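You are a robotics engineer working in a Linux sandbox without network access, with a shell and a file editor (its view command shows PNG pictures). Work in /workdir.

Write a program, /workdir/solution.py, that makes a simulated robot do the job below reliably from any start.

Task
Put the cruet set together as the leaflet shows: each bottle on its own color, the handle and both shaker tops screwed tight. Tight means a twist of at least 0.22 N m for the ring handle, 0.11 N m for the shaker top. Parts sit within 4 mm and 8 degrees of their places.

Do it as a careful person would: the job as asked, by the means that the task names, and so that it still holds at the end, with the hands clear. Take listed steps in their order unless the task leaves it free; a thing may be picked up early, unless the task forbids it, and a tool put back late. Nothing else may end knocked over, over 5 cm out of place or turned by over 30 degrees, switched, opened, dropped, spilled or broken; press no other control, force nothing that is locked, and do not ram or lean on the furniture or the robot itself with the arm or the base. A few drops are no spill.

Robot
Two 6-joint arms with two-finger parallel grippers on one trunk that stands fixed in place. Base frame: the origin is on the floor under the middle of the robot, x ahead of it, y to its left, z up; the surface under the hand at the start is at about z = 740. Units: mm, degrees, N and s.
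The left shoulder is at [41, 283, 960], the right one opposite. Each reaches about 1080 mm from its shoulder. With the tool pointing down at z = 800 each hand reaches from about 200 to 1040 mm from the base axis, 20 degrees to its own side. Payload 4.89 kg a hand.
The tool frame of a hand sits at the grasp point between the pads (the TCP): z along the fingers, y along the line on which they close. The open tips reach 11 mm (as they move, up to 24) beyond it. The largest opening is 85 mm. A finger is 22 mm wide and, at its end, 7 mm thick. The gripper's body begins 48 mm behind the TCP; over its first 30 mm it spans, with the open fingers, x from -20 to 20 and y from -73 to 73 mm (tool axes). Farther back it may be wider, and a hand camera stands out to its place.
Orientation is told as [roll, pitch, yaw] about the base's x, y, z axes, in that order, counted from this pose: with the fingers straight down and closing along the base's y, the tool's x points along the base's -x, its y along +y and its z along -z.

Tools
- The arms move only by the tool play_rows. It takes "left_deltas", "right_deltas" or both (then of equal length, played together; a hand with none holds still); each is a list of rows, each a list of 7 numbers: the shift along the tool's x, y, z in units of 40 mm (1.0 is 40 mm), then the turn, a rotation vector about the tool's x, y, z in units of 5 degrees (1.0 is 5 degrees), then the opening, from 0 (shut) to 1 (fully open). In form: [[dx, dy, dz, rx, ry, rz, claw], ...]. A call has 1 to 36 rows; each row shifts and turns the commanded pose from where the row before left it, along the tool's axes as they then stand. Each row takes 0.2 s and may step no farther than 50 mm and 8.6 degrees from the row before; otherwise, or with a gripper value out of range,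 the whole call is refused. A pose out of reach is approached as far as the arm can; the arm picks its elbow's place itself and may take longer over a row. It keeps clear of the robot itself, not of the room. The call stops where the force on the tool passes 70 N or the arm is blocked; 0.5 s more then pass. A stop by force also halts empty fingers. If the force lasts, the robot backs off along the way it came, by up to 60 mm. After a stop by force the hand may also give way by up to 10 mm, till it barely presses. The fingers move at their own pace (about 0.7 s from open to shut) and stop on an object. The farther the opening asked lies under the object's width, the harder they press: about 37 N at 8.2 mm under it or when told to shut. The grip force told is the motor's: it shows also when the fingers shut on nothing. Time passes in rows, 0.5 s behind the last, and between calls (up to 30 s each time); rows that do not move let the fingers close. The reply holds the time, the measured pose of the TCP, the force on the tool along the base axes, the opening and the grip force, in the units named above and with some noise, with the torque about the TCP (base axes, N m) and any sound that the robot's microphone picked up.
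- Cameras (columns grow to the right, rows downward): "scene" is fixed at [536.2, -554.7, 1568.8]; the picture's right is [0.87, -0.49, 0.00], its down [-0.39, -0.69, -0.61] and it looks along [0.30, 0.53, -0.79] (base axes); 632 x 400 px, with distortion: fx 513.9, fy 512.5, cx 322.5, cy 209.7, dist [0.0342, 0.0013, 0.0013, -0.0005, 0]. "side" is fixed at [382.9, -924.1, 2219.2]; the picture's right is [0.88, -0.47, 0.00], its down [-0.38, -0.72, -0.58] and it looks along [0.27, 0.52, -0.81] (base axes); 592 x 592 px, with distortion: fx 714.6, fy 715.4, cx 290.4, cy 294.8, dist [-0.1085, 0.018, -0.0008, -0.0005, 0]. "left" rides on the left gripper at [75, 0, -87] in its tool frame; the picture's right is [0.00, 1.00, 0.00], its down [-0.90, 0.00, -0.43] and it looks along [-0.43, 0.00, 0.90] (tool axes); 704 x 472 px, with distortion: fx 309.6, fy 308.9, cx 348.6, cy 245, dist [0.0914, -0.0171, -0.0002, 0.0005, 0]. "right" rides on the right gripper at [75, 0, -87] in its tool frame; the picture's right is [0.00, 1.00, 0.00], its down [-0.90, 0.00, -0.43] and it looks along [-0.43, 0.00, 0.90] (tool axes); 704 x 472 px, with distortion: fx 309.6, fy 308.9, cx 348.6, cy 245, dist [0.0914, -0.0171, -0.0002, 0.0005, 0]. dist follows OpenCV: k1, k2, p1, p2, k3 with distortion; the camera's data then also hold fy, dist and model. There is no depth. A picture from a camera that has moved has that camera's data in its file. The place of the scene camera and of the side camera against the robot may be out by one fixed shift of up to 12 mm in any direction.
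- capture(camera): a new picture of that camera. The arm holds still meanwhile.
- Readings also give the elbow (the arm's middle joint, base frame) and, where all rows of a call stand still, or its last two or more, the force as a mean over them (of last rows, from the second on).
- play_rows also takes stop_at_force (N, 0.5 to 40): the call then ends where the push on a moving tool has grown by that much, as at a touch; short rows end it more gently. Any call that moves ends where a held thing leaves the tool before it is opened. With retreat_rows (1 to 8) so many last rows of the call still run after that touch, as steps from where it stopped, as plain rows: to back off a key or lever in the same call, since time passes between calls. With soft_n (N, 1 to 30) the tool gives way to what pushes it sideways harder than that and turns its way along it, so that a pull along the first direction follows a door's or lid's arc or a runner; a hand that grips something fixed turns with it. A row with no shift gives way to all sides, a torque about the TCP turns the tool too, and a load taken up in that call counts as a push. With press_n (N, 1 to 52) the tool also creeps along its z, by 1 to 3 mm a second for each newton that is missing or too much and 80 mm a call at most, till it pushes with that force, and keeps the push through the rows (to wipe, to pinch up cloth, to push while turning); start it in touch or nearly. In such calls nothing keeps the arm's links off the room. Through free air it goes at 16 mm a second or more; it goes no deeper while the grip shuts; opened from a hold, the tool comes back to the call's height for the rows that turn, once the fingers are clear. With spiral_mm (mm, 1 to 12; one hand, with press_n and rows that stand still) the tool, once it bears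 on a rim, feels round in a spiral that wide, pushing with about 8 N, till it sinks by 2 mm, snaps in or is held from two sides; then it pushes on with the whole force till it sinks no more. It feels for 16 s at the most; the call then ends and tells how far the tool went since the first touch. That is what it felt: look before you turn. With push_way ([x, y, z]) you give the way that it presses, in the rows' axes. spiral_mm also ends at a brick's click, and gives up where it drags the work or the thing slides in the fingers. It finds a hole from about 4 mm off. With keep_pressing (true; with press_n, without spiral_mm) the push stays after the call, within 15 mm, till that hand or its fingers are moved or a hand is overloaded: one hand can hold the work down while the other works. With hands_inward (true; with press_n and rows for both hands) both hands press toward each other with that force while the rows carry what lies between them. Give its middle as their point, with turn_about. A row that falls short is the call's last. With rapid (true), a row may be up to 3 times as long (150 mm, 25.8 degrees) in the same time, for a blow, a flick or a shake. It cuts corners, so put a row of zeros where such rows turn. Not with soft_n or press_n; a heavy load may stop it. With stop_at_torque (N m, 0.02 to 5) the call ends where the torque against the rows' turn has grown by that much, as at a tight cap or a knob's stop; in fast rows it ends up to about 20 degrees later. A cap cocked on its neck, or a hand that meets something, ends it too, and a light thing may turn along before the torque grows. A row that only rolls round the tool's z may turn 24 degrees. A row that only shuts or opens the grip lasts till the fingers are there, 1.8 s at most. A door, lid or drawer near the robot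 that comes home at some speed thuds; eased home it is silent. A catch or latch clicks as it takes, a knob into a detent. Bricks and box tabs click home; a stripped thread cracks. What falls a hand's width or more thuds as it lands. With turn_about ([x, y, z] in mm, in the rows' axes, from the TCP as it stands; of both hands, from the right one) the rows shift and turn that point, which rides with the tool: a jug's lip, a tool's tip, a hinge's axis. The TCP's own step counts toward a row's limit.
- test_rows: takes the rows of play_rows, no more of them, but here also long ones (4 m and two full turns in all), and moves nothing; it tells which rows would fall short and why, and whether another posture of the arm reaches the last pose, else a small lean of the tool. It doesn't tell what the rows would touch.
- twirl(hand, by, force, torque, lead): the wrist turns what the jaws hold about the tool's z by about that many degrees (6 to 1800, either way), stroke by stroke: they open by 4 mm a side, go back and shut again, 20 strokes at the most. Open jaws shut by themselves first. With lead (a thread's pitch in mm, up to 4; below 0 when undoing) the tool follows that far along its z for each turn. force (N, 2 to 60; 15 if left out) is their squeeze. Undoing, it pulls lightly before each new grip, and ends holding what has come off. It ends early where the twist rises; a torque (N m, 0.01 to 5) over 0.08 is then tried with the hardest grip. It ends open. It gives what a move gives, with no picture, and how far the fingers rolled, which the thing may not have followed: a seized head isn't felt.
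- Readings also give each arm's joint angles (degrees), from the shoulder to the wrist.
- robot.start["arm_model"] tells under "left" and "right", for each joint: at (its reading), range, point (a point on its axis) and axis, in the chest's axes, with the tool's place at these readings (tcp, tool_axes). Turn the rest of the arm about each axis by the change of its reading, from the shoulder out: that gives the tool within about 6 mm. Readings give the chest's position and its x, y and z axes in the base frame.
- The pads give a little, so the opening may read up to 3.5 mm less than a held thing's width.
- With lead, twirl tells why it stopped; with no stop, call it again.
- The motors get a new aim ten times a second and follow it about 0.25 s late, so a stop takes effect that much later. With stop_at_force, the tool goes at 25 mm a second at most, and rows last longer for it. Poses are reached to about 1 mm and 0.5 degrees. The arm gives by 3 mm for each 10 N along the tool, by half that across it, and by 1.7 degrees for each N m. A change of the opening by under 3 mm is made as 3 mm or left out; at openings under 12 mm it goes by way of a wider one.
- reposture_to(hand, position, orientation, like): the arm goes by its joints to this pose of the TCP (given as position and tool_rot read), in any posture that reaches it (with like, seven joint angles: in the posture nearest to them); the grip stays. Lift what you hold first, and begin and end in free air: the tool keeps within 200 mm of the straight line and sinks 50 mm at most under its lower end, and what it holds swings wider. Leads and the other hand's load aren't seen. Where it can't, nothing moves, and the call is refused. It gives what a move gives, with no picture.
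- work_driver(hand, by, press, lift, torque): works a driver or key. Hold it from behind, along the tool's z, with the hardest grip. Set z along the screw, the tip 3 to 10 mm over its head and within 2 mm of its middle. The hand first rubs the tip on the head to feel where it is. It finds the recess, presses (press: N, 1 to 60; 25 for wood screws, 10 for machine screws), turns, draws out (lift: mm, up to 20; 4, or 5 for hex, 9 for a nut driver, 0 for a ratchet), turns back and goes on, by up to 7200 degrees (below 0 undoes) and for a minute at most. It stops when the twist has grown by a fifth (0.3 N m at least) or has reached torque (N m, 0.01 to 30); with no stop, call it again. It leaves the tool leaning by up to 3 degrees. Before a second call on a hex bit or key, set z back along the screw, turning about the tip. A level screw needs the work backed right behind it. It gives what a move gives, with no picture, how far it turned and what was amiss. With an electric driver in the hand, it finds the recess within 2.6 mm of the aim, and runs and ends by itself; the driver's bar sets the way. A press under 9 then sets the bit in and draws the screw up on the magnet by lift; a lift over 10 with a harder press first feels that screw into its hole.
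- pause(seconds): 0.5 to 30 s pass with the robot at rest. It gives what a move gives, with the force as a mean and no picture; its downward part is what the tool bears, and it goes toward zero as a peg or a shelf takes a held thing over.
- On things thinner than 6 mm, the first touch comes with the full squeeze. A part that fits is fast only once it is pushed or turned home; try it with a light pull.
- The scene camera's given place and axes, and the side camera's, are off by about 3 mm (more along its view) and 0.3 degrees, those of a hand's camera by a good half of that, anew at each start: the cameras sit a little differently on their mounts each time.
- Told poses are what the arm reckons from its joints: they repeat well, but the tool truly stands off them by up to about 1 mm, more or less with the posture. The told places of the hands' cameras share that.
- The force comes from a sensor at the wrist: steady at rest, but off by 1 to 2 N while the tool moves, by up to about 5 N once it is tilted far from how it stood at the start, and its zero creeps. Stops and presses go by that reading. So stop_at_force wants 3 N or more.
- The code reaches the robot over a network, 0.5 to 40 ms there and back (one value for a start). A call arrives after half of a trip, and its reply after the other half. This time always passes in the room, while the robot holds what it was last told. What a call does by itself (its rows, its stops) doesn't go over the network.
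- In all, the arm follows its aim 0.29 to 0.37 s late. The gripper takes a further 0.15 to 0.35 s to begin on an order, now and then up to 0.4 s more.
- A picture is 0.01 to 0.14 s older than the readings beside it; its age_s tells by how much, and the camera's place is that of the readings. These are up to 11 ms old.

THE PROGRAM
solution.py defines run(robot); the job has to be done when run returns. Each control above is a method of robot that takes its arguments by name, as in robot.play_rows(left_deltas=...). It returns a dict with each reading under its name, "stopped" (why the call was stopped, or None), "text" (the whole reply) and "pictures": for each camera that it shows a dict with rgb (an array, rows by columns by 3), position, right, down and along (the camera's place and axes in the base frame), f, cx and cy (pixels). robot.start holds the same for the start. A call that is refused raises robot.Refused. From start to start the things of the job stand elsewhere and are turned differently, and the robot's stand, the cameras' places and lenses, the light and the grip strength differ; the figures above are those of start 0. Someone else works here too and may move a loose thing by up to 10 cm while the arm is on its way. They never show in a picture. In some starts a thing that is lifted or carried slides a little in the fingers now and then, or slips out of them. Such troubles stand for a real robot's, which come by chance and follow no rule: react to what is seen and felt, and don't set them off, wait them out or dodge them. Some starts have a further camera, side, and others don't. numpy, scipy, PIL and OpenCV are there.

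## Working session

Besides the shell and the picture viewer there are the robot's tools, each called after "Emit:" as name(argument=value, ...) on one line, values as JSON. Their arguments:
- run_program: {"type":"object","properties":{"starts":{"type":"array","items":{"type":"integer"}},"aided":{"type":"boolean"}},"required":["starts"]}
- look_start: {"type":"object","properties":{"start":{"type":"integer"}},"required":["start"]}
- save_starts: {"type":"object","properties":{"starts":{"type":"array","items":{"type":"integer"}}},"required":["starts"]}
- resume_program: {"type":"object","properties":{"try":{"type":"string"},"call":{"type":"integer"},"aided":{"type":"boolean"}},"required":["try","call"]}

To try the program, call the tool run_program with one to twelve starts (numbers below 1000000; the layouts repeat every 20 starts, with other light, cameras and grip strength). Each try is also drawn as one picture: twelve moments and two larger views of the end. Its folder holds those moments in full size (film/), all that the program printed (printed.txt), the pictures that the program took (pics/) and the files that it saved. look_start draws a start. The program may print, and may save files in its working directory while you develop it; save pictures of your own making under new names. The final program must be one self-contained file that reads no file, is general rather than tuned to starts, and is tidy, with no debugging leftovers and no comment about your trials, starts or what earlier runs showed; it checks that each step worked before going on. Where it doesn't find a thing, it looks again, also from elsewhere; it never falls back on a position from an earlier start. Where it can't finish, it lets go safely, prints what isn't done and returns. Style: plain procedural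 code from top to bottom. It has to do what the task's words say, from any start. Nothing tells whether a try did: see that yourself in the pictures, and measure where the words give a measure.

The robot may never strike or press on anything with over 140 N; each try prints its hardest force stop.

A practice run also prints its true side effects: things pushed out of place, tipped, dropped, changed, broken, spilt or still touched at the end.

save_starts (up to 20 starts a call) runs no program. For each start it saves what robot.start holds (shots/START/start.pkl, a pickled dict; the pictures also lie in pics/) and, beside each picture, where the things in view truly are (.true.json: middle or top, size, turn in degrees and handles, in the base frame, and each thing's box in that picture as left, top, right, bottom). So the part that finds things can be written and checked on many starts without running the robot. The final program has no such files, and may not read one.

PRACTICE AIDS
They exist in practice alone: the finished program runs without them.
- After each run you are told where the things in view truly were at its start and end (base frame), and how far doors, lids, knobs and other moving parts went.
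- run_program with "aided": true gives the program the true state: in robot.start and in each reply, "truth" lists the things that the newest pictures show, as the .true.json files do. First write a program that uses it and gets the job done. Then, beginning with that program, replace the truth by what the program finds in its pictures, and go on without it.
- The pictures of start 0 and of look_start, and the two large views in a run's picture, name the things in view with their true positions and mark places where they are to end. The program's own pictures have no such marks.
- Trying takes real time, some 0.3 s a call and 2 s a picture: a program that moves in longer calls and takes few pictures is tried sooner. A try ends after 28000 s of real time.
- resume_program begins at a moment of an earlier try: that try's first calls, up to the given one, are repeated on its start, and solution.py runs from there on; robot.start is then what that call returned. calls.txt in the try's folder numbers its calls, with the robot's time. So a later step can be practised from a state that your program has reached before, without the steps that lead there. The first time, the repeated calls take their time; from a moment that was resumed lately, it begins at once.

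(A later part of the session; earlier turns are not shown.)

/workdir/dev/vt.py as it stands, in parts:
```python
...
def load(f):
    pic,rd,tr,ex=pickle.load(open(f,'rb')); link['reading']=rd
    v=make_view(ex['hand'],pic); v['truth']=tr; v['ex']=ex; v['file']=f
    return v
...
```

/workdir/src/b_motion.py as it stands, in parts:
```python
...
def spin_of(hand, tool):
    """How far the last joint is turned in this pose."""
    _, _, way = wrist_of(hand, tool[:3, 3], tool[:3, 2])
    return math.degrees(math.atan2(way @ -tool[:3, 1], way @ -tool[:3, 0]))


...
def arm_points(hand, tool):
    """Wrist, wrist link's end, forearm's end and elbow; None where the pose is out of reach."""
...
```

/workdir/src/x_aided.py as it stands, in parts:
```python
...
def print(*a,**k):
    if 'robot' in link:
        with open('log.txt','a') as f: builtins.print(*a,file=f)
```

```bash
cd /workdir; cat src/c1_fit.py src/c2_find.py
```

```text
# ---------------------------------------------------------------- fitting shapes to pictures

mount = {hand: np.eye(4) for hand in HANDS}     # correction to the told place of each hand's camera
BOX_FACES = [(0, 1, 3), (0, 3, 2), (4, 6, 7), (4, 7, 5), (0, 4, 5), (0, 5, 1),
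             (2, 3, 7), (2, 7, 6), (0, 2, 6), (0, 6, 4), (1, 5, 7), (1, 7, 3)]


def make_view(hand, picture):
    """A picture freed of distortion, with its camera and the fingers that stand in it."""
    lens = np.array([[picture["f"], 0, picture["cx"] - 0.5], [0, picture["fy"], picture["cy"] - 0.5], [0, 0, 1]])
    rgb = np.asarray(picture["rgb"], np.float32)
    maps = cv2.initUndistortRectifyMap(lens, np.array(picture["dist"]), None, lens, rgb.shape[1::-1], cv2.CV_32FC1)
    camera = shift(*picture["position"])
    camera[:3, :3] = Rotation.from_matrix(np.c_[picture["right"], picture["down"], picture["along"]]).as_matrix()
    tool, boxes = measured(hand), gripper_boxes(reading(hand, "gripper_width"))[:5] + [[-1, 0, -1], [1, 1, 1]]
    corners = [np.array([(x, side * y, z) for x in box[:, 0] for y in box[:, 1] for z in np.maximum(box[:, 2], -62)])
               for box in boxes for side in (1, -1)]
    return {"hand": hand, "rgb": cv2.remap(rgb, *maps, cv2.INTER_CUBIC), "lens": lens, "told": camera, "tool": tool,
            "inside": cv2.erode(cv2.remap(np.ones(rgb.shape[:2], np.uint8), *maps, cv2.INTER_NEAREST),
                                np.ones((5, 5), np.uint8), borderValue=0),
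            "fingers": apply(tool, np.vstack([box[np.array(BOX_FACES)] for box in corners]))}


def snap(hand):
    play(hand, [aim[hand]])
    return make_view(hand, link["robot"].capture(camera=hand)["pictures"][hand])


def camera_of(view):
    return view["told"] @ mount[view["hand"]]


def project(view, camera, points):
    rays = apply(inverse(camera), points) @ view["lens"].T
    return rays[..., :2] / np.maximum(rays[..., 2:], 5)


def sample(image, pixels):
    flat = np.clip(pixels, -50, 2000).astype(np.float32).reshape(len(pixels), -1, 2)
    values = cv2.remap(image, flat, None, cv2.INTER_LINEAR)
    return values.reshape(pixels.shape[:-1] + image.shape[2:])


def in_sight(view, name, pose, points):
    """Which of these points of a part are neither hidden by anything nor out of the picture."""
    camera = camera_of(view)
    eye, rays = camera[:3, 3], unit(points - camera[:3, 3])
    solids = [view["fingers"]]
    for other, at in {**place, name: pose}.items():
        if name == "base" and other in fitted:
            at = pose @ inverse(place["base"]) @ at
        middle = at[:3, 3] - eye
        if np.linalg.norm(np.cross(rays[::8], middle), axis=1).min() < 110:
            solids.append(apply(at, MODELS[kind_of(other)]["triangles"]))
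    corners = np.vstack(solids) - eye
    a, b, c = corners.transpose(1, 0, 2)
    size = np.einsum("ij,ij->i", a, np.cross(b, c))
    duals = (np.array([np.cross(b, c), np.cross(c, a), np.cross(a, b)]) / (size[:, None] + 1e-9))[:, abs(size) > 1]
    shares = duals.astype(np.float32) @ (points - eye - 1.5 * rays).T.astype(np.float32)
    hidden = ((shares.min(axis=0) > 0) & (shares.sum(axis=0) > 1)).any(axis=0)
    return ~hidden & (sample(view["inside"], project(view, camera, points)) > 0)


def outline_of(view, name, pose):
    """The edge points of a part that this view should show, with their normals in the picture and weights."""
    model, camera = MODELS[kind_of(name)], camera_of(view)
    toward = unit(apply(inverse(pose), camera[:3, 3]) - model["edge"])
    left, right = ((toward * model[side]).sum(axis=1) for side in ("left", "right"))
    shown = np.flatnonzero((left * right < 0) | (model["sharp"] & (np.maximum(left, right) > 0.05)))
    shown = shown[in_sight(view, name, pose, apply(pose, model["edge"][shown]))]
    points = model["edge"][shown]
    along = (project(view, camera, apply(pose, points + 0.5 * model["along"][shown]))
             - project(view, camera, apply(pose, points - 0.5 * model["along"][shown])))
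    weights = np.minimum(np.linalg.norm(along, axis=1) * model["length"][shown] / 4, 1)
    if name in SMALL and lean(pose) > 30:
        # Steel that mirrors the table hardly shows against it.
        skyward = [np.where(facing > 0, (2 * facing[:, None] * model[side] - toward) @ pose[2, :3], -1)
                   for facing, side in ((left, "left"), (right, "right"))]
        weights *= np.where(model["shiny"], np.clip(0.66 + 1.7 * np.maximum(*skyward), 0.15, 1), 1)[shown]
    return points, unit(along) @ np.array([[0, 1], [-1, 0]]), weights


def edge_peaks(view, pixels, normals, steps):
    """Along each normal: how strong an edge lies at each step, and just where."""
    if "slopes" not in view:
        smooth = cv2.GaussianBlur(view["rgb"], (0, 0), 0.6)
        view["slopes"] = [cv2.Scharr(smooth, -1, dx, 1 - dx) / 32 for dx in (1, 0)]
    spots = pixels[:, None] + steps[:, None] * normals[:, None]
    gx, gy = (sample(slope, spots) for slope in view["slopes"])
    nx, ny = normals[:, 0, None, None], normals[:, 1, None, None]
    across, aslant = np.linalg.norm(gx * nx + gy * ny, axis=2), np.linalg.norm(gx * ny - gy * nx, axis=2)
    before, after = np.roll(across, 1, axis=1), np.roll(across, -1, axis=1)
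    peak = (across > before) & (across >= after)
    peak[:, [0, -1]] = False
    strength = peak * across ** 2 / (across ** 2 + 4 * aslant ** 2 + 9 ** 2)
    return strength, steps + 0.5 * (before - after) / np.minimum(before + after - 2 * across, -1e-6)


def fit_edges(views, name, poses_at, spreads, widths=(2.0, 1.0, 0.7)):
    """Find the numbers (of these spreads round zero) for which poses_at(numbers, view), the poses of
    part and camera, lays the part's edges on those in the pictures. Returns them and the share that match."""
    spreads = np.array(spreads, float)
    numbers = np.zeros(len(spreads))
    for round_, width in enumerate(widths):
        slopes, weights, strengths, offsets = [], [], [], []
        steps = np.arange(-24, 25.0) if round_ == 0 else np.arange(-6, 7.0)
        for view in views:
            points, normals, weight = outline_of(view, name, poses_at(numbers, view)[0])
            if len(points):
                pixels = [project(view, camera, apply(pose, points)) for pose, camera in
                          (poses_at(numbers + 0.01 * d, view) for d in np.r_[[0 * spreads], np.diag(spreads)])]
                slopes.append((100 * (np.array(pixels[1:]) - pixels[0]) * normals).sum(axis=2).T)
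                strength, offset = edge_peaks(view, pixels[0], normals, steps)
                weights.append(weight), strengths.append(strength), offsets.append(offset)
        if sum(map(len, weights)) < 8:
            return numbers, 0.0
        slope, weight, strength, offset = map(np.concatenate, (slopes, weights, strengths, offsets))
        starts = np.zeros((1, len(spreads)))
        if round_ == 0:
            table = np.max([np.roll(strength, k, axis=1) * math.exp(-0.5 * (k / width) ** 2)
                            for k in range(-4, 5)], axis=0) * weight[:, None]
            tries = np.r_[starts, np.random.default_rng(0).normal(size=(3000, len(spreads)))]
            cells = np.clip(np.rint(tries @ slope.T) + 24, 0, 48).astype(int)
            starts = tries[np.argsort(-table[np.arange(len(table)), cells].sum(axis=1))[:8]]
        results = []
        for change in starts:
            for blur in (width, width, 0.8 * width, 0.7 * width, 0.7 * width):
                miss = offset - (slope @ change)[:, None]
                match = strength * np.exp(-0.5 * (miss / blur) ** 2)
                best = np.arange(len(match)), match.argmax(axis=1)
                trust = weight * match[best]
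                whole = numbers / spreads + change
                change = change + np.linalg.solve(slope.T @ (slope * trust[:, None]) + 2 * np.eye(len(spreads)),
                                                  slope.T @ (trust * miss[best]) - 2 * whole)
            results.append((trust.sum() - 0.5 * whole @ whole, trust.sum() / weight.sum(), change))
        _, share, change = max(results, key=lambda result: result[0])
        numbers = numbers + change * spreads
    return numbers, share


def refine(views, name, pose, spreads, axes=None):
    """Fit a part's pose. spreads: how unsure it is in shift and turn, along and about these axes."""
    axes = shift(*apply(pose, MODELS[kind_of(name)]["cloud"].mean(axis=0))) if axes is None else axes
    free = np.flatnonzero(spreads)

    def moved(numbers):
        change = np.zeros(6)
        change[free] = numbers
        return axes @ shift(*change[:3]) @ turn(*change[3:]) @ inverse(axes) @ pose

    numbers, share = fit_edges(views, name, lambda numbers, view: (moved(numbers), camera_of(view)),
                               np.array(spreads)[free])
    return moved(numbers), share



# ---------------------------------------------------------------- finding things

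# Logarithms of red over green, of green over blue and of brightness, less those of the table.
TINTS = {"table": (0, 0, 0), "steel": (-0.31, -0.2, 0.4), "blue": (-0.5, -0.52, -0.1),
         "green": (-0.62, 0.14, -0.2), "red": (0.42, -0.12, -0.1), "wood": (-0.14, 0.1, 0.55)}
CELL = 3.0
WHOLE_TABLE = (400, -720), (1200, 720)


def tints_of(view):
    logs = np.log(np.maximum(cv2.GaussianBlur(view["rgb"], (0, 0), 0.7), 0) + 10)
    return np.dstack([logs[..., 0] - logs[..., 1], logs[..., 1] - logs[..., 2], logs.mean(axis=2)])


def likeness(view, colour):
    """How much each pixel looks like this colour, from 0 to 1."""
    if "likeness" not in view:
        tints = tints_of(view) - table[view["hand"]]
        distances = np.array([(((tints - tint) * [1, 1, 0.2]) ** 2).sum(axis=2) for tint in TINTS.values()])
        odds = np.exp((distances.min(axis=0) - distances) / 0.025)
        view["likeness"] = dict(zip(TINTS, (odds / odds.sum(axis=0)).astype(np.float32)))
    return view["likeness"].get(colour, view["likeness"]["steel"])


def open_pixels(view, things):
    """The pixels that show neither the fingers nor one of these things."""
    camera, covered = camera_of(view), np.zeros_like(view["inside"])
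    solids = np.vstack([view["fingers"]] + [apply(place[name], MODELS[kind_of(name)]["triangles"]) for name in things])
    ahead = apply(inverse(camera), solids)[..., 2].min(axis=1) > 5
    for corners in project(view, camera, solids[ahead]):
        cv2.fillConvexPoly(covered, np.rint(corners).astype(np.int32), 1)
    return np.float32(view["inside"] > cv2.dilate(covered, np.ones((5, 5), np.uint8)))


def level_map(views, masks, area, colour, height):
    """For each cell of the area at this height: the share of the views that show this colour there."""
    (x, y), size = area[0], np.int32(np.subtract(area[1], area[0]) / CELL)
    cells = np.array([[CELL, 0, x], [0, CELL, y], [0, 0, height], [0, 0, 1]])
    sums = 0
    for view, mask in zip(views, masks):
        to_pixels = view["lens"] @ (inverse(camera_of(view)) @ cells)[:3]
        ahead = to_pixels[2, 0] * np.arange(size[0]) + to_pixels[2, 1] * np.arange(size[1])[:, None] + to_pixels[2, 2]
        warped = cv2.warpPerspective(np.dstack([likeness(view, colour) * mask, mask]), to_pixels, size,
                                     flags=cv2.INTER_LINEAR | cv2.WARP_INVERSE_MAP)
        sums = sums + warped * np.float32((ahead > 5) * (300 / np.maximum(ahead, 150)))[..., None]
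    return sums[..., 0] / (sums[..., 1] + 0.15)


def rest_poses(name):
    """The ways in which a thing can rest on the table, standing first."""
    others = {"handle": [shift(0, 0, 13.9) @ turn(97, 0, 0)],
              "top": [shift(0, 0, 14.5) @ turn(90, 0, 0), shift(0, 0, 22) @ turn(180, 0, 0)],
              "stopper": [shift(0, 0, 9) @ turn(87, 0, 0)],
              **dict.fromkeys(BOTTLES, [shift(0, 0, 18) @ turn(90, 0, 0)])}
    return [np.eye(4)] + others.get(kind_of(name), [])


def stencil(name, rest):
    """Points on a thing's upper side, which count for it, and points just round it, which count against it."""
    model = MODELS[kind_of(name)]
    points, up = apply(rest, model["points"]), (model["normals"] @ rest[2, :3]) > 0.4
    tree = cKDTree(points[:, :2])
    up &= [z > points[near, 2].max() - 5 for z, near in zip(points[:, 2], tree.query_ball_point(points[:, :2], 2.5))]
    up &= model["colours"] != "dark"
    grid = np.mgrid[-110:110:2.0, -110:110:2.0].reshape(2, -1).T
    distance, nearest = cKDTree(points[up, :2]).query(grid)
    outside = tree.query(grid)[0]
    inner, outer = distance < 2.5, (outside > 4.5) & (outside < 9)
    used, levels = inner | outer, np.array([0.3, 1] if name in BOTTLES else [1])
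    weights = (inner / inner.sum() - outer / outer.sum())[used] / len(levels)
    heights = 8 * np.round(np.outer(points[up][nearest[used], 2], levels).ravel() / 8)
    spots, colours, weights = (np.repeat(values, len(levels), axis=0) for values in
                               (grid[used], model["colours"][up][nearest[used]], weights))
    return spots, heights, colours, weights


def candidates(views, masks, area, name, rest):
    """The poses in the area where the colours fit a thing best, each with a score up to 1."""
    spots, heights, colours, weights = stencil(name, rest)
    layers = [(chosen, level_map(views, masks, area, colour, TABLE + height))
              for height, colour in sorted(set(zip(heights, colours)))
              for chosen in [(heights == height) & (colours == colour)] if abs(weights[chosen]).sum() > 0.03]
    ground = level_map(views, masks, area, "table", TABLE)
    reach = math.ceil(np.linalg.norm(spots, axis=1).max() / CELL)
    best, best_yaw = np.zeros((2, *ground.shape))

    def summed(layer, chosen, yaw):
        cells = np.rint(spots[chosen] @ turn(0, 0, yaw)[:2, :2].T / CELL).astype(int) + reach
        kernel = np.zeros((2 * reach + 1,) * 2, np.float32)
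        np.add.at(kernel, (cells[:, 1], cells[:, 0]), weights[chosen])
        return cv2.filter2D(layer, -1, kernel)

    for yaw in np.arange(0, 360, np.clip(120 / reach, 4, 20)):
        on_table = np.clip(-4 * summed(ground, weights < 0, yaw) - 0.6, 0, 1)
        score = on_table * sum(summed(layer, chosen, yaw) for chosen, layer in layers)
        best_yaw[score > best] = yaw
        best = np.maximum(best, score)
    rows, columns = np.nonzero((best == ndimage.maximum_filter(best, 9)) & (best > 0.12))
    peaks, scores = area[0] + CELL * np.c_[columns, rows], best[rows, columns]
    return [(scores[k], shift(*peaks[k], TABLE) @ turn(0, 0, best_yaw[rows[k], columns[k]]) @ rest)
            for k in np.argsort(-scores * np.where(margin_at(peaks) < 30, 0.5, 1))[:4]]


def best_views(views, masks, name, pose, count=3):
    """The views that show most of a thing, and largest."""
    cloud = cloud_of(name, pose)
    worth = [sample(mask, project(view, camera_of(view), cloud)).mean() ** 2 / gap(camera_of(view), pose)
             for view, mask in zip(views, masks)]
    return [views[k] for k in np.argsort(worth)[::-1][:count] if worth[k] > 0.3 * max(worth)]


def confirm(views, name, pose):
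    """Fit a roughly known pose to each view in turn. Returns their mean, and the share of matching edges."""
    if name in BOTTLES and lean(pose) < 30:
        fits = [refine(views[:1], name, pose @ turn(0, 0, yaw), [6, 6, 0, 0, 0, 8]) for yaw in (0, 30, 60)]
        pose = max(fits, key=lambda fit: fit[1])[0]
    fits = [refine([view], name, pose, [3, 3, 0, 0, 0, 5]) for view in views]
    poses, shares = map(np.array, zip(*fits))
    pose = poses[shares.argmax()].copy()
    pose[:3, 3] = np.average(poses[:, :3, 3], axis=0, weights=shares ** 2 + 1e-6)
    return pose, shares.mean()


def confirm_closely(views, name, pose):
    """Fit a small part to all views at once, trying every heading if it lies on its side."""
    middle = shift(*cloud_of(name, pose).mean(axis=0))
    fits = [refine(views, name, middle @ turn(0, 0, yaw) @ inverse(middle) @ pose, [2.5, 2.5, 0, 0, 0, 8])
            for yaw in (range(0, 360, 20) if 30 < lean(pose) < 150 else [0])]
    return max(fits, key=lambda fit: fit[1])


def locate(views, area, name, judge=confirm, least=0.12):
    """The poses in the area that fit a thing well enough, apart from those already placed; the best first."""
    masks = [open_pixels(view, [other for other in place if name != "base" or other not in stand()]) for view in views]
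    best, fits = least, []
    for rest in rest_poses(name) if views else ():
        for score, pose in candidates(views, masks, area, name, rest):
            score *= 0.85 if lean(rest) > 120 else 1
            if 0.75 * score > best:
                pose, share = judge(best_views(views, masks, name, pose), name, pose)
                link.setdefault("log", []).append((name, round(lean(rest)), score, share, pose))
                fits.append((score * share, pose))
                best = max(best, score * share)
    return [pose for score, pose in sorted(fits, key=lambda fit: -fit[0]) if score > least]


def stand():
    return ["base"] + fitted


def note(name, pose):
    """Keep a thing's pose. What is fitted goes along with the base."""
    if name == "base":
        place.update({part: pose @ inverse(place["base"]) @ place[part] for part in fitted})
    place[name] = pose
    missed.pop(name, None)


def cell_of(spots):
    return np.int32((spots - WHOLE_TABLE[0]) / CELL).T


def margin_at(spots):
    """How far these spots lie inside the table's edge."""
    columns, rows = cell_of(spots)
    height, width = table["margin"].shape
    return table["margin"][np.clip(rows, 0, height - 1), np.clip(columns, 0, width - 1)]


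def learn_table_colour(views):
    ground = np.c_[np.mgrid[500:1000:20, -550:550:20].reshape(2, -1).T, np.full(25 * 55, TABLE)]
    tints = [sample(tints_of(view), pixels)[sample(open_pixels(view, []), pixels) > 0.9]
             for view in views for pixels in [project(view, camera_of(view), ground)]]
    table[views[0]["hand"]] = np.median(np.vstack(tints), axis=0)


def chart_table(views):
    """Map how far the table reaches, and heap obstacle points over the white leaflet at its back."""
    masks = [open_pixels(view, place) for view in views]
    bare, white = (level_map(views, masks, WHOLE_TABLE, colour, TABLE) for colour in ("table", "steel"))
    patches = ndimage.label(ndimage.binary_opening(bare > 0.2, iterations=3))[0]
    extent = ndimage.binary_fill_holes(patches == np.bincount(patches[patches > 0]).argmax())
    inside, outside = (ndimage.distance_transform_edt(np.pad(extent, 1) == side) for side in (True, False))
    table["margin"] = CELL * (inside - outside)[1:-1, 1:-1]
    paper = ndimage.binary_opening((white > 0.7) & np.maximum.accumulate(extent, axis=1), iterations=3)
    for pose in place.values():
        column, row = cell_of(pose[:2, 3])
        paper[max(0, row - 15):row + 15, :column + 6] = False
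    paper = np.maximum.accumulate(paper & ~extent, axis=1)
    heights = np.minimum(3 * CELL * ndimage.distance_transform_edt(paper), 220)[::3, ::3]
    rows, columns = np.nonzero(heights)
    heap = np.c_[WHOLE_TABLE[0] + 3 * CELL * np.c_[columns, rows], TABLE + heights[rows, columns]]
    table["clutter"] = np.r_[np.zeros((1, 3)), heap]
```

```bash
cd /workdir; cat src/c3_look.py src/x_dev.py src/x_drop.py src/x_reach.py; ls runs | tail -30
```

```text
# ---------------------------------------------------------------- looking

SEARCH_ORDER = ("oil", "pepper", "vinegar", "base", "frame", "salt", "holder", "handle") + SMALL
# The share of a part's edges that have to match for it to count as seen.
SEEN = {**dict.fromkeys(PARTS, 0.22), "base": 0.3, "frame": 0.4, "handle": 0.16, "lying": 0.12, "stand": 0.27}
STATIONS = (((580, 440), (850, 440), (850, 150), (580, 150)), ((700, 560), (880, 300), (880, 0), (680, 60)))


def survey():
    """Look over the whole table with both hands, from more places if need be, and find all that is loose."""
    views = []
    for stations in STATIONS:
        for hand, side in HANDS.items():
            use(hand)
            claw[hand] = 85.0
            for x, y in stations:
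                travel(hand, raised(hand, shift(x, side * y, TABLE + 280) @ turn(0, -5, 0) @ DOWN, 0))
                views.append(snap(hand))
            if hand not in table:
                learn_table_colour(views[-len(stations):])
        for name in set(place) - set(stand()):
            del place[name]
        for name in SEARCH_ORDER:
            for pose in [] if name in fitted else locate(views, WHOLE_TABLE, name)[:1]:
                note(name, pose)
                if name in SMALL and lean(pose) > 30:
                    missed[name] = pose[:2, 3]
        chart_table(views)
        if all(map(known, PARTS)):
            break
    return views


def known(name):
    return name in place and name not in missed


def lose(name, spot):
    """Note that a part isn't where it was thought to be. A stand with parts in it is still kept clear of."""
    missed[name] = np.clip(spot[:2], np.add(WHOLE_TABLE[0], 100), np.subtract(WHOLE_TABLE[1], 100))
    if name != "base" or not fitted:
        place.pop(name, None)


def look_round(spot, lowest):
    """Pictures of a spot on the table from three sides, each from the least height that is clear."""
    hand, points, views = nearest_hands(spot)[0], obstacles(), []
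    use(hand)
    link["hand"], claw[hand] = hand, 85.0
    for spin in (-120, 0, 120):
        for height in range(lowest, 300, 30):
            tool = tool_pose(hand, np.r_[spot, TABLE + height], DOWN[:3, 2], spin) @ shift(30, 0, 0)
            tool = raised(hand, tool, 0)
            if room(hand, tool, 85, points) > 20:
                travel(hand, tool)
                views.append(snap(hand))
                break
    return views


def search(name, views, area):
    """Note where the views show a part. What may be a small part gets a closer look first."""
    if name not in SMALL:
        for pose in locate(views, area, name)[:1]:
            note(name, pose)
        return
    place.pop(name, None)
    spots = []
    for glimpse in locate(views, area, name, confirm_closely, 0.04):
        spot = cloud_of(name, glimpse)[:, :2].mean(axis=0)
        if len(spots) < 3 and margin_at(spot) > -15 and all(np.linalg.norm(spot - other) > 50 for other in spots):
            spots.append(spot)
            for pose in locate(look_round(spot, 90), (spot - 75, spot + 75), name, confirm_closely, 0.09)[:1]:
                note(name, pose)
                return


def find(name):
    """Make sure that a part's pose is known: look round where it went missing, then over the whole table."""
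    if name in missed:
        spot = missed[name]
        search(name, look_round(spot, 200), (spot - 270, spot + 270))
    if not known(name):
        views = survey()
        if name in SMALL:
            search(name, views, WHOLE_TABLE)
    return known(name)


def calibrate(hand):
    """Find how the hand's camera really sits, from pictures of the base with the wrist turned four ways."""
    use(hand)
    link["hand"], claw[hand], views = hand, 85.0, []
    for spin, height in ((-135, 150), (-45, 105), (45, 150), (135, 105)):
        tool = tool_pose(hand, place["base"][:3, 3] + [0, 0, height], DOWN[:3, 2], spin)
        travel(hand, raised(hand, tool, 0))
        views.append(snap(hand))
        if refine(views[-1:], "base", place["base"], [4, 4, 2.5, 0.3, 0.3, 3])[1] < SEEN["base"]:
            lose("base", place["base"][:3, 3])
            return False
    base, _ = confirm(views, "base", place["base"])

    def poses_at(numbers, view):
        return (base @ shift(*numbers[:2], 0) @ turn(0, 0, numbers[2]),
                view["told"] @ shift(*numbers[3:6]) @ turn(*numbers[6:]))

    numbers, _ = fit_edges(views, "base", poses_at, [1.5, 1.5, 1, 1.5, 1.5, 2, 0.25, 0.25, 0.25], (2, 1, 0.7, 0.7))
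    mount[hand] = shift(*numbers[3:6]) @ turn(*numbers[6:])
    base = poses_at(numbers, views[0])[0]
    note("base", max((base @ turn(0, 0, yaw) for yaw in SQUARE_ON), key=lambda pose: pads_match(views, pose)))
    return all(refine([view], "base", base, [0.3, 0.3, 0, 0, 0, 0.3])[1] > SEEN["base"] for view in views)


def pads_match(views, base):
    """How well the colours in the base's pockets agree with this pose of it."""
    pad = np.c_[np.mgrid[-12:13:6, -12:13:6].reshape(2, -1).T, np.full(25, POCKET_FLOOR)]
    return sum(sample(likeness(view, COLOURS[name]), project(view, camera_of(view), apply(base, pad + (*at, 0)))).mean()
               for view in views for name, at in POCKETS.items())


def look_at(hand, name):
    """Correct the pose of a part on the table from where the hand is. False if it isn't there."""
    pose, share = refine([snap(hand)], name, place[name], [3, 3, 2.5 if name == "base" else 0, 0, 0, 4])
    if share > (SEEN[name] if lean(pose) < 30 else SEEN["lying"]):
        pose[2, 3] = place[name][2, 3]
        note(name, pose)
    else:
        lose(name, place[name][:3, 3])
    return known(name)


def look_in_hand(view, grasp):
    """Correct the grasp by how the part really sits between the pads."""
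    name, tool = grasp["name"], view["tool"]
    pose = tool @ inverse(grasp["hold"])
    spreads = [0.8, 0.3, 2.5, 0.3, 1.5, 2 if name == "frame" else 0.3]
    seen, share = refine([view], name, pose, spreads, pose @ grasp["axes"])
    place[name] = seen if share > SEEN[name] / 2 else pose
    grasp["hold"] = inverse(place[name]) @ tool


def look_at_stand(view, bottle=None):
    """Correct the poses of the stand and of a bottle in it. False if the stand isn't there."""
    upper = "frame" if "frame" in fitted else "base"
    pose, share = refine([view], upper, place[upper], [2.5, 2.5, 0.5, 0, 0, 2.5])
    if share < SEEN["stand"]:
        return False
    note("base", pose @ inverse(place[upper]) @ place["base"])
    if upper == "frame":
        place["base"], _ = refine([view], "base", place["base"], [0.3, 0.3, 0, 0, 0, 0.6])
    if bottle:
        neck = place[bottle] @ shift(0, 0, HEIGHTS[bottle])
        place[bottle], _ = refine([view], bottle, place[bottle], [1.2, 1.2, 0, 0.3, 0.3, 2], neck)
    return True


import builtins, pickle, sys, time, traceback
NAMES={'cruet stand base':'base','bottle frame':'frame','oil cruet':'oil','vinegar cruet':'vinegar','salt shaker':'salt','pepper shaker':'pepper','ring handle':'handle','shaker top':'top','cruet stopper':'stopper','stopper holder':'holder'}
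D={'n':0,'truth':[]}
def log(*a):
    with open('log.txt','a') as f: builtins.print(f"{link['reading']['clock']:.0f}",*a,file=f)
def tpose(t): return shift(*t['centre'])@turn(0,0,t['yaw'])@turn(t['tilt'],0,0)@shift(0,0,-t['size'][2]/2)
def R(v,n=1): return np.round(v,n).tolist()
def err(name,P):
    ts=[tpose(t) for t in D['truth'] if NAMES.get(t['name'])==kind_of(name)]
    if P is None or not ts: return ''
    T=min(ts,key=lambda T:gap(T,P))
    if lean(T)>30 or lean(P)>30:
        h=shift(0,0,MODELS[kind_of(name)]['cloud'][:,2].max()/2); T=min(ts,key=lambda T:gap(T@h,P@h)); return f"cerr{R((P@h-T@h)[:3,3])} lean {lean(P):.0f}/{lean(T):.0f}"
    return f"err{R((P-T)[:3,3])} lean {lean(P):.0f}/{lean(T):.0f}"
def snap(hand):
    play(hand,[aim[hand]])
    r=link['robot'].capture(camera=hand); D['n']+=1; D['truth']=r.get('truth') or []
    tag=sys._getframe(1).f_code.co_name
    if tag=='look_round': tag=sys._getframe(2).f_code.co_name
    pickle.dump((r['pictures'][hand],{k:v for k,v in link['reading'].items() if k not in('pictures','arm_model')},D['truth'],dict(hand=hand,place=dict(place),fitted=list(fitted),extra=D.get('grasp'),mount=dict(mount),table=dict((h,table.get(h)) for h in HANDS))),open(f"p{D['n']:03d}_{tag}.pkl",'wb'))
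    return make_view(hand,r['pictures'][hand])
_play=play
def play(hand,poses,**o):
    st=_play(hand,poses,**o); r=link['reading']
    snd=[l[:80] for l in r['text'].split('\n') if 'sound' in l or 'hear' in l or 'short' in l]
    if (st and (not o or 'left the' in st)) or snd: log('  !!',hand,st and st[:70],snd,reading(hand,'position'),reading(hand,'gripper_width'))
    return st
def wrap(fn,show):
    def w(*a,**k):
        if a and isinstance(a[0],dict) and 'hold' in a[0]: D['grasp']=dict(a[0])
        t=time.process_time(); r=fn(*a,**k); t=time.process_time()-t
        s=show(r,*a)
        if s is not None: log(fn.__name__,s,f"cpu{t:.0f}" if t>4 else '')
        return r
    return w
_refine=refine
def refine(views,name,pose,spreads,axes=None):
    P,sh=_refine(views,name,pose,spreads,axes); who=sys._getframe(1).f_code.co_name
    if who in('look_at','look_in_hand','look_at_stand','sits','calibrate'):
        c=MODELS[kind_of(name)]['cloud'].mean(axis=0)
        log('    ',who,f"p{D['n']}",name,f"{sh:.2f}",'d',R(apply(P,c)-apply(pose,c)),R(turn_of(P@inverse(pose))),err(name,P))
    return P,sh
def show_locate(r,views,area,name,*a):
    r=r[0] if r else None
    L=sorted(link.pop('log',[]),key=lambda x:-x[2]*x[3])[:3]
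    return f"{name} {None if r is None else R(r[:3,3],0)} {err(name,r)} "+' '.join(f"{l}:{s:.2f}*{sh:.2f}" for n,l,s,sh,P in L)
locate=wrap(locate,show_locate)
pick_up=wrap(pick_up,lambda r,g:(g['name'],g['hand'],bool(r),'tilt',round(180-lean(aim[g['hand']])),'cost',round(float(g['cost']),1),'w',reading(g['hand'],'gripper_width')))
put_down=wrap(put_down,lambda r,g:(g['name'],bool(r),R(g['goal'][:3,3],0),round(lean(g['goal']))))
touch_down=wrap(touch_down,lambda r,g,*a:(g['name'],round(float(r),1),reading(g['hand'],'ft_force')))
insert=wrap(insert,lambda r,g,*a:(g['name'],r))
TW=[]
twist_of=wrap(twist_of,lambda r,*a:TW.append(round(r,2)))
def show_screw(r,g,stroke,*a):
    s=(g['name'],bool(r),'stroke',float(stroke),list(TW)); TW.clear(); return s
screw=wrap(screw,show_screw)
sits=wrap(sits,lambda r,h,n,o:(n,r))
lose=wrap(lose,lambda r,n,s:(n,R(s,0)))
set_out=wrap(set_out,lambda r,n:(n,bool(r)))
push_clear=wrap(push_clear,lambda r,n:(n,bool(r)))
calibrate=wrap(calibrate,lambda r,h:(h,r,R(mount[h][:3,3]),R(turn_of(mount[h]),2)))
plan_fitting=wrap(plan_fitting,lambda r,n,o:None if r else (n,'none'))
_run=run
def run(robot):
    try: _run(robot)
    except Exception: log(traceback.format_exc()); raise
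    log('END',fitted)


# dev only: drop some parts on purpose, to exercise the recoveries
_carry=carry
def carry(grasp,above):
    name,hand=grasp['name'],grasp['hand']
    if 'rng' not in D:
        D['rng']=np.random.default_rng(int(abs(sum(link['robot'].start['left_position']))*10+link['robot'].start['pictures']['left']['rgb'].sum()%1000))
        D['drops']=[str(D['rng'].choice(c)) for c in (['top1'],['top2'],['stopper1'],['stopper2'])]
        D['drops']=[D['drops'][D['rng'].integers(2)],D['drops'][2+D['rng'].integers(2)]]
        D['shift']=str(D['rng'].choice(['frame','handle','pepper','vinegar','oil','top1','stopper1']))
        log('DROPS',D['drops'],D['shift'])
    if name==D['shift'] and above>30:
        D['shift']=None; r=_carry(grasp,above); a=D['rng'].uniform(0,6.28)
        note('base',shift(60*math.cos(a),60*math.sin(a),0)@place['base']@turn(0,0,D['rng'].uniform(-30,30))); log('SHIFT',name)
        return r
    if name in D['drops'] and above>30:
        D['drops'].remove(name); rng=D['rng']
        b=place['base'][:3,3]; p=aim[hand][:3,3]; d=np.linalg.norm((p-b)[:2])
        want=min(d,rng.uniform(105,190)+(60 if name=='frame' else 0))
        g=aim[hand].copy(); g[:2,3]=b[:2]+unit((p-b)[:2])*want; g[2,3]=TABLE+rng.uniform(90,150)
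        g2=g@turn(*rng.normal(size=2)*14,0)
        travel(hand,raised(hand,g2,0),(name,inverse(grasp['hold'])))
        log('DROP',name,R(g[:3,3],0),round(want))
        jaws(hand,grasp['width']+10); jaws(hand,0)
        return False
    return _carry(grasp,above)


import pickle
def run(robot):
    link.update(robot=robot, reading=robot.start, hand="left")
    for hand in HANDS:
        aim[hand], claw[hand] = measured(hand), 85.0
    for hand in HANDS:
        move(hand, shift(420, 520 * HANDS[hand], 1020) @ DOWN)
    rng=np.random.default_rng(1); out=[]
    while len(out)<900:
        hand=('left','right')[len(out)%2]
        p=np.array([rng.uniform(440,1050),rng.uniform(-620,620),TABLE+rng.uniform(15,120)])
        t=rng.choice([0,25,45,52]); a=rng.uniform(0,2*np.pi)
        axis=np.array([math.sin(math.radians(t))*math.cos(a),math.sin(math.radians(t))*math.sin(a),-math.cos(math.radians(t))])
        tool=tool_pose(hand,p,axis,rng.uniform(-168,168)); back=tool@shift(0,0,-85)
        if not reachable(hand,tool,back): continue
        stops=[aim[hand],raised(hand,back,TABLE+200),back,tool]
        poses=[stops[0]]+[blend(hand,stops[0],stops[1],k/16) for k in range(1,17)]+stops[2:]
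        rows=[]
        for A,B in zip(poses,poses[1:]):
            step=inverse(A)@B; rows.append([float(v) for v in (*step[:3,3]/40,*turn_of(step)/5,1.0)])
        try: r=robot.test_rows(**{f'{hand}_deltas':rows})['text']
        except robot.Refused as e: r='REFUSED '+str(e)
        out.append((hand,poses,r))
    pickle.dump(out,open('reach.pkl','wb'))
017_start24
018_start21
018_start23
018_start24
018_start30
019_start13
019_start14
019_start15
019_start16
019_start17
019_start18
019_start20
019_start22
019_start25
019_start26
019_start27
019_start39
020_start28
020_start29
020_start31
020_start32
020_start33
020_start34
020_start35
020_start36
020_start37
020_start38
020_start41
020_start42
021_start37
```

```bash
cd /workdir; export OMP_NUM_THREADS=1; cat > dev/reach_an.py <<'E'
import pickle, numpy as np, re, collections, sys
exec(open('/workdir/src/a_shapes.py').read()); exec(open('/workdir/src/b_motion.py').read())
out=pickle.load(open('/workdir/runs/021_start37/reach.pkl','rb'))
c=collections.Counter(re.sub(r'[-\d.]+','#',r)[:200] for h,p,r in out)
for k,v in c.most_common(30): print(v,repr(k))
E
python3 dev/reach_an.py
```

```text
893 'every row is in reach'
3 'right hand would fall short: row # (row #: the arm would meet the other arm; short by # mm and # degrees; another posture of the arm reaches the last pose)'
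2 'left hand would fall short: row #, # (row #: the arm would meet the other arm; short by # mm and # degrees; another posture of the arm reaches the last pose)'
1 'right hand would fall short: row #, #, #, # (row #: the arm would meet the other arm; short by # mm and # degrees; no clear posture reaches the last pose from here; it does with the tool turned by [#,'
1 'right hand would fall short: row #, #, # (row #: the arm would meet the other arm; short by # mm and # degrees; another posture of the arm reaches the last pose)'
```

```bash
cd /workdir; export OMP_NUM_THREADS=1; cat >> dev/reach_an.py <<'E'
for h,p,r in out:
    if 'every' not in r:
        t=p[-1]; print(h,np.round(t[:3,3]),np.round(t[:3,2],2),round(spin_of(h,t)),[np.round(x).tolist() for x in arm_points(h,t)],r[:260])
E
python3 dev/reach_an.py; grep -n -B3 -A6 'short\|reach' runs/020_start37/log.txt | cut -c1-260 | head -90
```

```text
893 'every row is in reach'
3 'right hand would fall short: row # (row #: the arm would meet the other arm; short by # mm and # degrees; another posture of the arm reaches the last pose)'
2 'left hand would fall short: row #, # (row #: the arm would meet the other arm; short by # mm and # degrees; another posture of the arm reaches the last pose)'
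1 'right hand would fall short: row #, #, #, # (row #: the arm would meet the other arm; short by # mm and # degrees; no clear posture reaches the last pose from here; it does with the tool turned by [#,'
1 'right hand would fall short: row #, #, # (row #: the arm would meet the other arm; short by # mm and # degrees; another posture of the arm reaches the last pose)'
right [490. 529. 820.] [ 0.6   0.51 -0.62] -11 [[346.0, 405.0, 969.0], [315.0, 348.0, 893.0], [434.0, 285.0, 893.0], [258.0, -47.0, 1005.0]] right hand would fall short: row 17 (row 17: the arm would meet the other arm; short by 66.0 mm and 0.0 degrees; another posture of the arm reaches the last pose)
left [ 450. -259.  828.] [ 0.7   0.11 -0.71] -59 [[281.0, -285.0, 999.0], [237.0, -201.0, 968.0], [355.0, -138.0, 968.0], [216.0, 125.0, 1223.0]] left hand would fall short: row 17, 18 (row 17: the arm would meet the other arm; short by 46.0 mm and 0.0 degrees; another posture of the arm reaches the last pose)
left [ 500. -197.  805.] [ 0.75  0.26 -0.62] -140 [[320.0, -260.0, 954.0], [270.0, -177.0, 928.0], [384.0, -107.0, 928.0], [240.0, 126.0, 1208.0]] left hand would fall short: row 17, 18 (row 17: the arm would meet the other arm; short by 45.0 mm and 0.0 degrees; another posture of the arm reaches the last pose)
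right [557. 354. 801.] [ 0.79 -0.01 -0.62] -60 [[366.0, 356.0, 950.0], [323.0, 284.0, 896.0], [438.0, 215.0, 896.0], [266.0, -74.0, 1096.0]] right hand would fall short: row 17 (row 17: the arm would meet the other arm; short by 26.0 mm and 0.0 degrees; another posture of the arm reaches the last pose)
right [457. 367. 823.] [ 0.79 -0.05 -0.62] -79 [[267.0, 378.0, 972.0], [230.0, 295.0, 931.0], [353.0, 240.0, 931.0], [217.0, -66.0, 1135.0]] right hand would fall short: row 15, 16, 17, 18 (row 15: the arm would meet the other arm; short by 35.0 mm and 4.0 degrees; no clear posture reaches the last pose from here; it does with the tool turned by [4.0, 14.0, 4.0] degrees about the base axes)
right [483. 369. 807.] [ 0.69  0.13 -0.71] 39 [[315.0, 337.0, 978.0], [275.0, 263.0, 925.0], [393.0, 199.0, 925.0], [240.0, -85.0, 1149.0]] right hand would fall short: row 16, 17, 18 (row 16: the arm would meet the other arm; short by 13.0 mm and 1.0 degrees; another posture of the arm reaches the last pose)
right [553. 362. 841.] [ 0.79  0.01 -0.62] -82 [[362.0, 360.0, 990.0], [320.0, 288.0, 935.0], [435.0, 220.0, 935.0], [260.0, -79.0, 1117.0]] right hand would fall short: row 17 (row 17: the arm would meet the other arm; short by 25.0 mm and 0.0 degrees; another posture of the arm reaches the last pose)
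108-606 put_down ('vinegar', True, [540.0, -330.0, 758.0], 90) 
109-606 set_out ('vinegar', True) cpu4
110-606 plan_fitting ('vinegar', 'none') 
111:618   !! left None ['left hand out of reach, approached as far as the arm can: row 1 (row 1: the arm '] [406.1, -293.5, 894.5] 56.5
112-618      look_at p47 vinegar 0.42 d [0.9, -0.6, 0.0] [0.0, 0.0, -0.5] cerr[-0.1, 0.4, 0.0] lean 90/90
113:620   !! left None ['left hand out of reach, approached as far as the arm can: row 1 (row 1: the arm '] [425.5, -305.6, 851.1] 56.5
114:621   !! left None ['left hand out of reach, approached as far as the arm can: row 1 (row 1: the arm '] [425.6, -305.3, 851.1] 56.5
115:622   !! left None ['left hand out of reach, approached as far as the arm can: row 1 (row 1: the arm '] [425.6, -305.3, 851.1] 56.5
116:632   !! left None ['left hand out of reach, approached as far as the arm can: row 2 (row 2: the arm '] [447.4, -331.0, 785.5] 56.5
117-632 lose ('vinegar', [541.0, -331.0, 758.0]) 
118-632 pick_up ('vinegar', 'left', False, 'tilt', 42, 'cost', 19.5, 'w', 56.5) 
119-632 set_out ('vinegar', True) 
120:634   !! left None ['left hand out of reach, approached as far as the arm can: row 1 (row 1: the arm '] [447.4, -330.9, 788.5] 56.5
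121-650 locate vinegar [544.0, -355.0, 758.0] cerr[0.7, 1.5, 0.0] lean 90/90 90:0.40*0.44 90:0.37*0.38 0:0.23*0.09 
122-650 plan_fitting ('vinegar', 'none') 
123:659   !! left None ['left hand out of reach, approached as far as the arm can: row 11 (row 11: joint '] [498.9, 67.1, 766.8] 64.8
124-660      look_at p51 vinegar 0.00 d [0.0, 0.0, 0.0] [-0.0, -0.0, -0.0] cerr[-11.3, -26.5, 0.0] lean 90/90
125-660 lose ('vinegar', [544.0, -355.0, 758.0]) 
126-660 pick_up ('vinegar', 'left', False, 'tilt', 50, 'cost', 19.6, 'w', 64.8) 
127-660 set_out ('vinegar', True) 
128:662   !! left None ['left hand out of reach, approached as far as the arm can: row 9 (row 9: the arm '] [327.8, -179.8, 808.7] 56.0
129-677 locate vinegar [535.0, -352.0, 758.0] cerr[-0.2, 0.5, 0.0] lean 90/90 90:0.45*0.39 90:0.41*0.33 0:0.21*0.16 
130-677 plan_fitting ('vinegar', 'none') 
131:686   !! right None ['right hand out of reach, approached as far as the arm can: row 31 (row 31: the a'] [464.4, -235.6, 859.6] 56.5
132-687      look_at p55 vinegar 0.56 d [-0.2, 1.3, 0.0] [0.0, 0.0, -0.0] cerr[-0.4, 1.8, 0.0] lean 90/90
133:688   !! right None ['right hand out of reach, approached as far as the arm can: row 1 (row 1: the arm'] [464.4, -235.5, 859.7] 56.5
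134:689   !! right None ['right hand out of reach, approached as far as the arm can: row 1 (row 1: the arm'] [464.4, -235.5, 859.7] 56.5
135:690   !! right None ['right hand out of reach, approached as far as the arm can: row 1 (row 1: the arm'] [464.4, -235.5, 859.7] 56.5
136:690   !! right None ['right hand out of reach, approached as far as the arm can: row 1 (row 1: the arm'] [464.4, -235.5, 859.7] 56.5
137:691   !! right None ['right hand out of reach, approached as far as the arm can: row 1 (row 1: the arm'] [464.4, -235.5, 859.7] 56.5
138:693   !! right None ['right hand out of reach, approached as far as the arm can: row 1 (row 1: the arm'] [464.4, -235.5, 859.7] 56.5
139:694   !! right None ['right hand out of reach, approached as far as the arm can: row 1 (row 1: the arm'] [464.4, -235.5, 859.7] 56.5
140:694   !! right None ['right hand out of reach, approached as far as the arm can: row 1 (row 1: the arm'] [464.4, -235.5, 859.7] 56.5
141-699 lose ('vinegar', [535.0, -351.0, 758.0]) 
142-699 pick_up ('vinegar', 'right', False, 'tilt', 42, 'cost', 15.1, 'w', 56.5) 
143-699 set_out ('vinegar', True) 
144-713 locate vinegar [536.0, -352.0, 758.0] cerr[0.8, 0.9, -0.0] lean 90/90 90:0.44*0.38 90:0.37*0.28 0:0.22*0.20 
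145-713 plan_fitting ('vinegar', 'none') 
146-723      look_at p59 vinegar 0.58 d [-0.9, 0.7, 0.0] [0.0, 0.0, 0.3] cerr[-0.1, 1.6, -0.0] lean 90/90
147:725   !! right None ['right hand out of reach, approached as far as the arm can: row 2 (row 2: the arm'] [458.1, -224.9, 861.8] 56.5
148:726   !! right None ['right hand out of reach, approached as far as the arm can: row 1 (row 1: the arm'] [457.6, -225.8, 860.6] 56.5
149:726   !! right None ['right hand out of reach, approached as far as the arm can: row 1 (row 1: the arm'] [457.7, -225.7, 860.7] 56.5
150:727   !! right None ['right hand out of reach, approached as far as the arm can: row 1 (row 1: the arm'] [457.7, -225.7, 860.7] 56.5
151:729   !! right None ['right hand out of reach, approached as far as the arm can: row 1 (row 1: the arm'] [457.6, -225.8, 860.7] 56.5
152:730   !! right None ['right hand out of reach, approached as far as the arm can: row 1 (row 1: the arm'] [457.7, -225.8, 860.7] 56.5
153:730   !! right None ['right hand out of reach, approached as far as the arm can: row 1 (row 1: the arm'] [457.7, -225.7, 860.7] 56.5
154-735 lose ('vinegar', [535.0, -351.0, 758.0]) 
155-735 pick_up ('vinegar', 'right', False, 'tilt', 42, 'cost', 15.1, 'w', 56.5) 
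156-735 set_out ('vinegar', True) 
157-749 locate vinegar [536.0, -352.0, 758.0] cerr[1.0, 1.1, 0.0] lean 90/90 90:0.45*0.38 90:0.39*0.35 0:0.29*0.12 
158-749 plan_fitting ('vinegar', 'none') 
159-758      look_at p63 vinegar 0.58 d [-1.0, 0.7, 0.0] [0.0, 0.0, 0.3] cerr[-0.1, 1.7, 0.0] lean 90/90
160:761   !! right None ['right hand out of reach, approached as far as the arm can: row 2 (row 2: the arm'] [455.5, -221.3, 859.0] 56.5
161:761   !! right None ['right hand out of reach, approached as far as the arm can: row 1 (row 1: the arm'] [455.3, -221.2, 859.1] 56.5
162:762   !! right None ['right hand out of reach, approached as far as the arm can: row 1 (row 1: the arm'] [455.4, -221.2, 859.1] 56.5
163:763   !! right None ['right hand out of reach, approached as far as the arm can: row 1 (row 1: the arm'] [455.4, -221.2, 859.1] 56.5
164:764   !! right None ['right hand out of reach, approached as far as the arm can: row 1 (row 1: the arm'] [455.4, -221.2, 859.1] 56.5
165:765   !! right None ['right hand out of reach, approached as far as the arm can: row 1 (row 1: the arm'] [455.4, -221.2, 859.1] 56.5
166:766   !! right None ['right hand out of reach, approached as far as the arm can: row 1 (row 1: the arm'] [455.4, -221.2, 859.1] 56.5
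167-771 lose ('vinegar', [535.0, -351.0, 758.0]) 
168-771 pick_up ('vinegar', 'right', False, 'tilt', 42, 'cost', 15.1, 'w', 56.0) 
169-771 set_out ('vinegar', True) 
170-785 locate vinegar [536.0, -352.0, 758.0] cerr[1.1, 1.2, -0.0] lean 90/90 90:0.44*0.39 90:0.39*0.35 0:0.31*0.11 
171-785 plan_fitting ('vinegar', 'none') 
172-795      look_at p67 vinegar 0.57 d [-1.1, 0.7, 0.0] [0.0, -0.0, 0.4] cerr[-0.1, 1.9, -0.0] lean 90/90
173:797   !! right None ['right hand out of reach, approached as far as the arm can: row 2 (row 2: the arm'] [453.9, -218.7, 857.3] 56.0
174:798   !! right None ['right hand out of reach, approached as far as the arm can: row 1 (row 1: the arm'] [453.7, -218.6, 857.5] 56.0
175:798   !! right None ['right hand out of reach, approached as far as the arm can: row 1 (row 1: the arm'] [453.7, -218.6, 857.5] 56.0
176:799   !! right None ['right hand out of reach, approached as far as the arm can: row 1 (row 1: the arm'] [453.7, -218.6, 857.5] 56.0
177:801   !! right None ['right hand out of reach, approached as far as the arm can: row 1 (row 1: the arm'] [453.7, -218.6, 857.5] 56.0
178:801   !! right None ['right hand out of reach, approached as far as the arm can: row 1 (row 1: the arm'] [453.7, -218.6, 857.5] 56.0
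179:802   !! right None ['right hand out of reach, approached as far as the arm can: row 1 (row 1: the arm'] [453.7, -218.6, 857.5] 56.0
180:807   !! right None ['right hand out of reach, approached as far as the arm can: row 4 (row 4: the arm'] [433.1, -185.7, 900.8] 56.5
181-807 lose ('vinegar', [535.0, -351.0, 758.0]) 
182-807 pick_up ('vinegar', 'right', False, 'tilt', 42, 'cost', 15.1, 'w', 56.5) 
183-807 set_out ('vinegar', True) 
184-821 locate vinegar [536.0, -352.0, 758.0] cerr[0.9, 0.9, -0.0] lean 90/90 90:0.43*0.39 90:0.36*0.34 0:0.22*0.16 
185-821 plan_fitting ('vinegar', 'none') 
186-831      look_at p71 vinegar 0.55 d [-1.5, 1.4, 0.0] [0.0, -0.0, 0.1] cerr[-0.5, 2.4, -0.0] lean 90/90
187:832   !! right None ['right hand out of reach, approached as far as the arm can: row 1 (row 1: the arm'] [451.5, -214.0, 862.5] 56.5
188:833   !! right None ['right hand out of reach, approached as far as the arm can: row 1 (row 1: the arm'] [451.3, -213.9, 862.6] 56.5
189:834   !! right None ['right hand out of reach, approached as far as the arm can: row 1 (row 1: the arm'] [451.3, -213.8, 862.6] 56.5
190:835   !! right None ['right hand out of reach, approached as far as the arm can: row 1 (row 1: the arm'] [451.3, -213.9, 862.6] 56.5
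191:836   !! right None ['right hand out of reach, approached as far as the arm can: row 1 (row 1: the arm'] [451.3, -213.9, 862.6] 56.5
192:837   !! right None ['right hand out of reach, approached as far as the arm can: row 1 (row 1: the arm'] [451.3, -213.9, 862.6] 56.5
193:838   !! right None ['right hand out of reach, approached as far as the arm can: row 1 (row 1: the arm'] [451.3, -213.9, 862.6] 56.5
194:842   !! right None ['right hand out of reach, approached as far as the arm can: row 3 (row 3: the arm'] [437.8, -192.5, 890.1] 56.5
195-842 lose ('vinegar', [535.0, -350.0, 758.0]) 
196-842 pick_up ('vinegar', 'right', False, 'tilt', 42, 'cost', 15.1, 'w', 56.5) 
197-842 set_out ('vinegar', True) 
```

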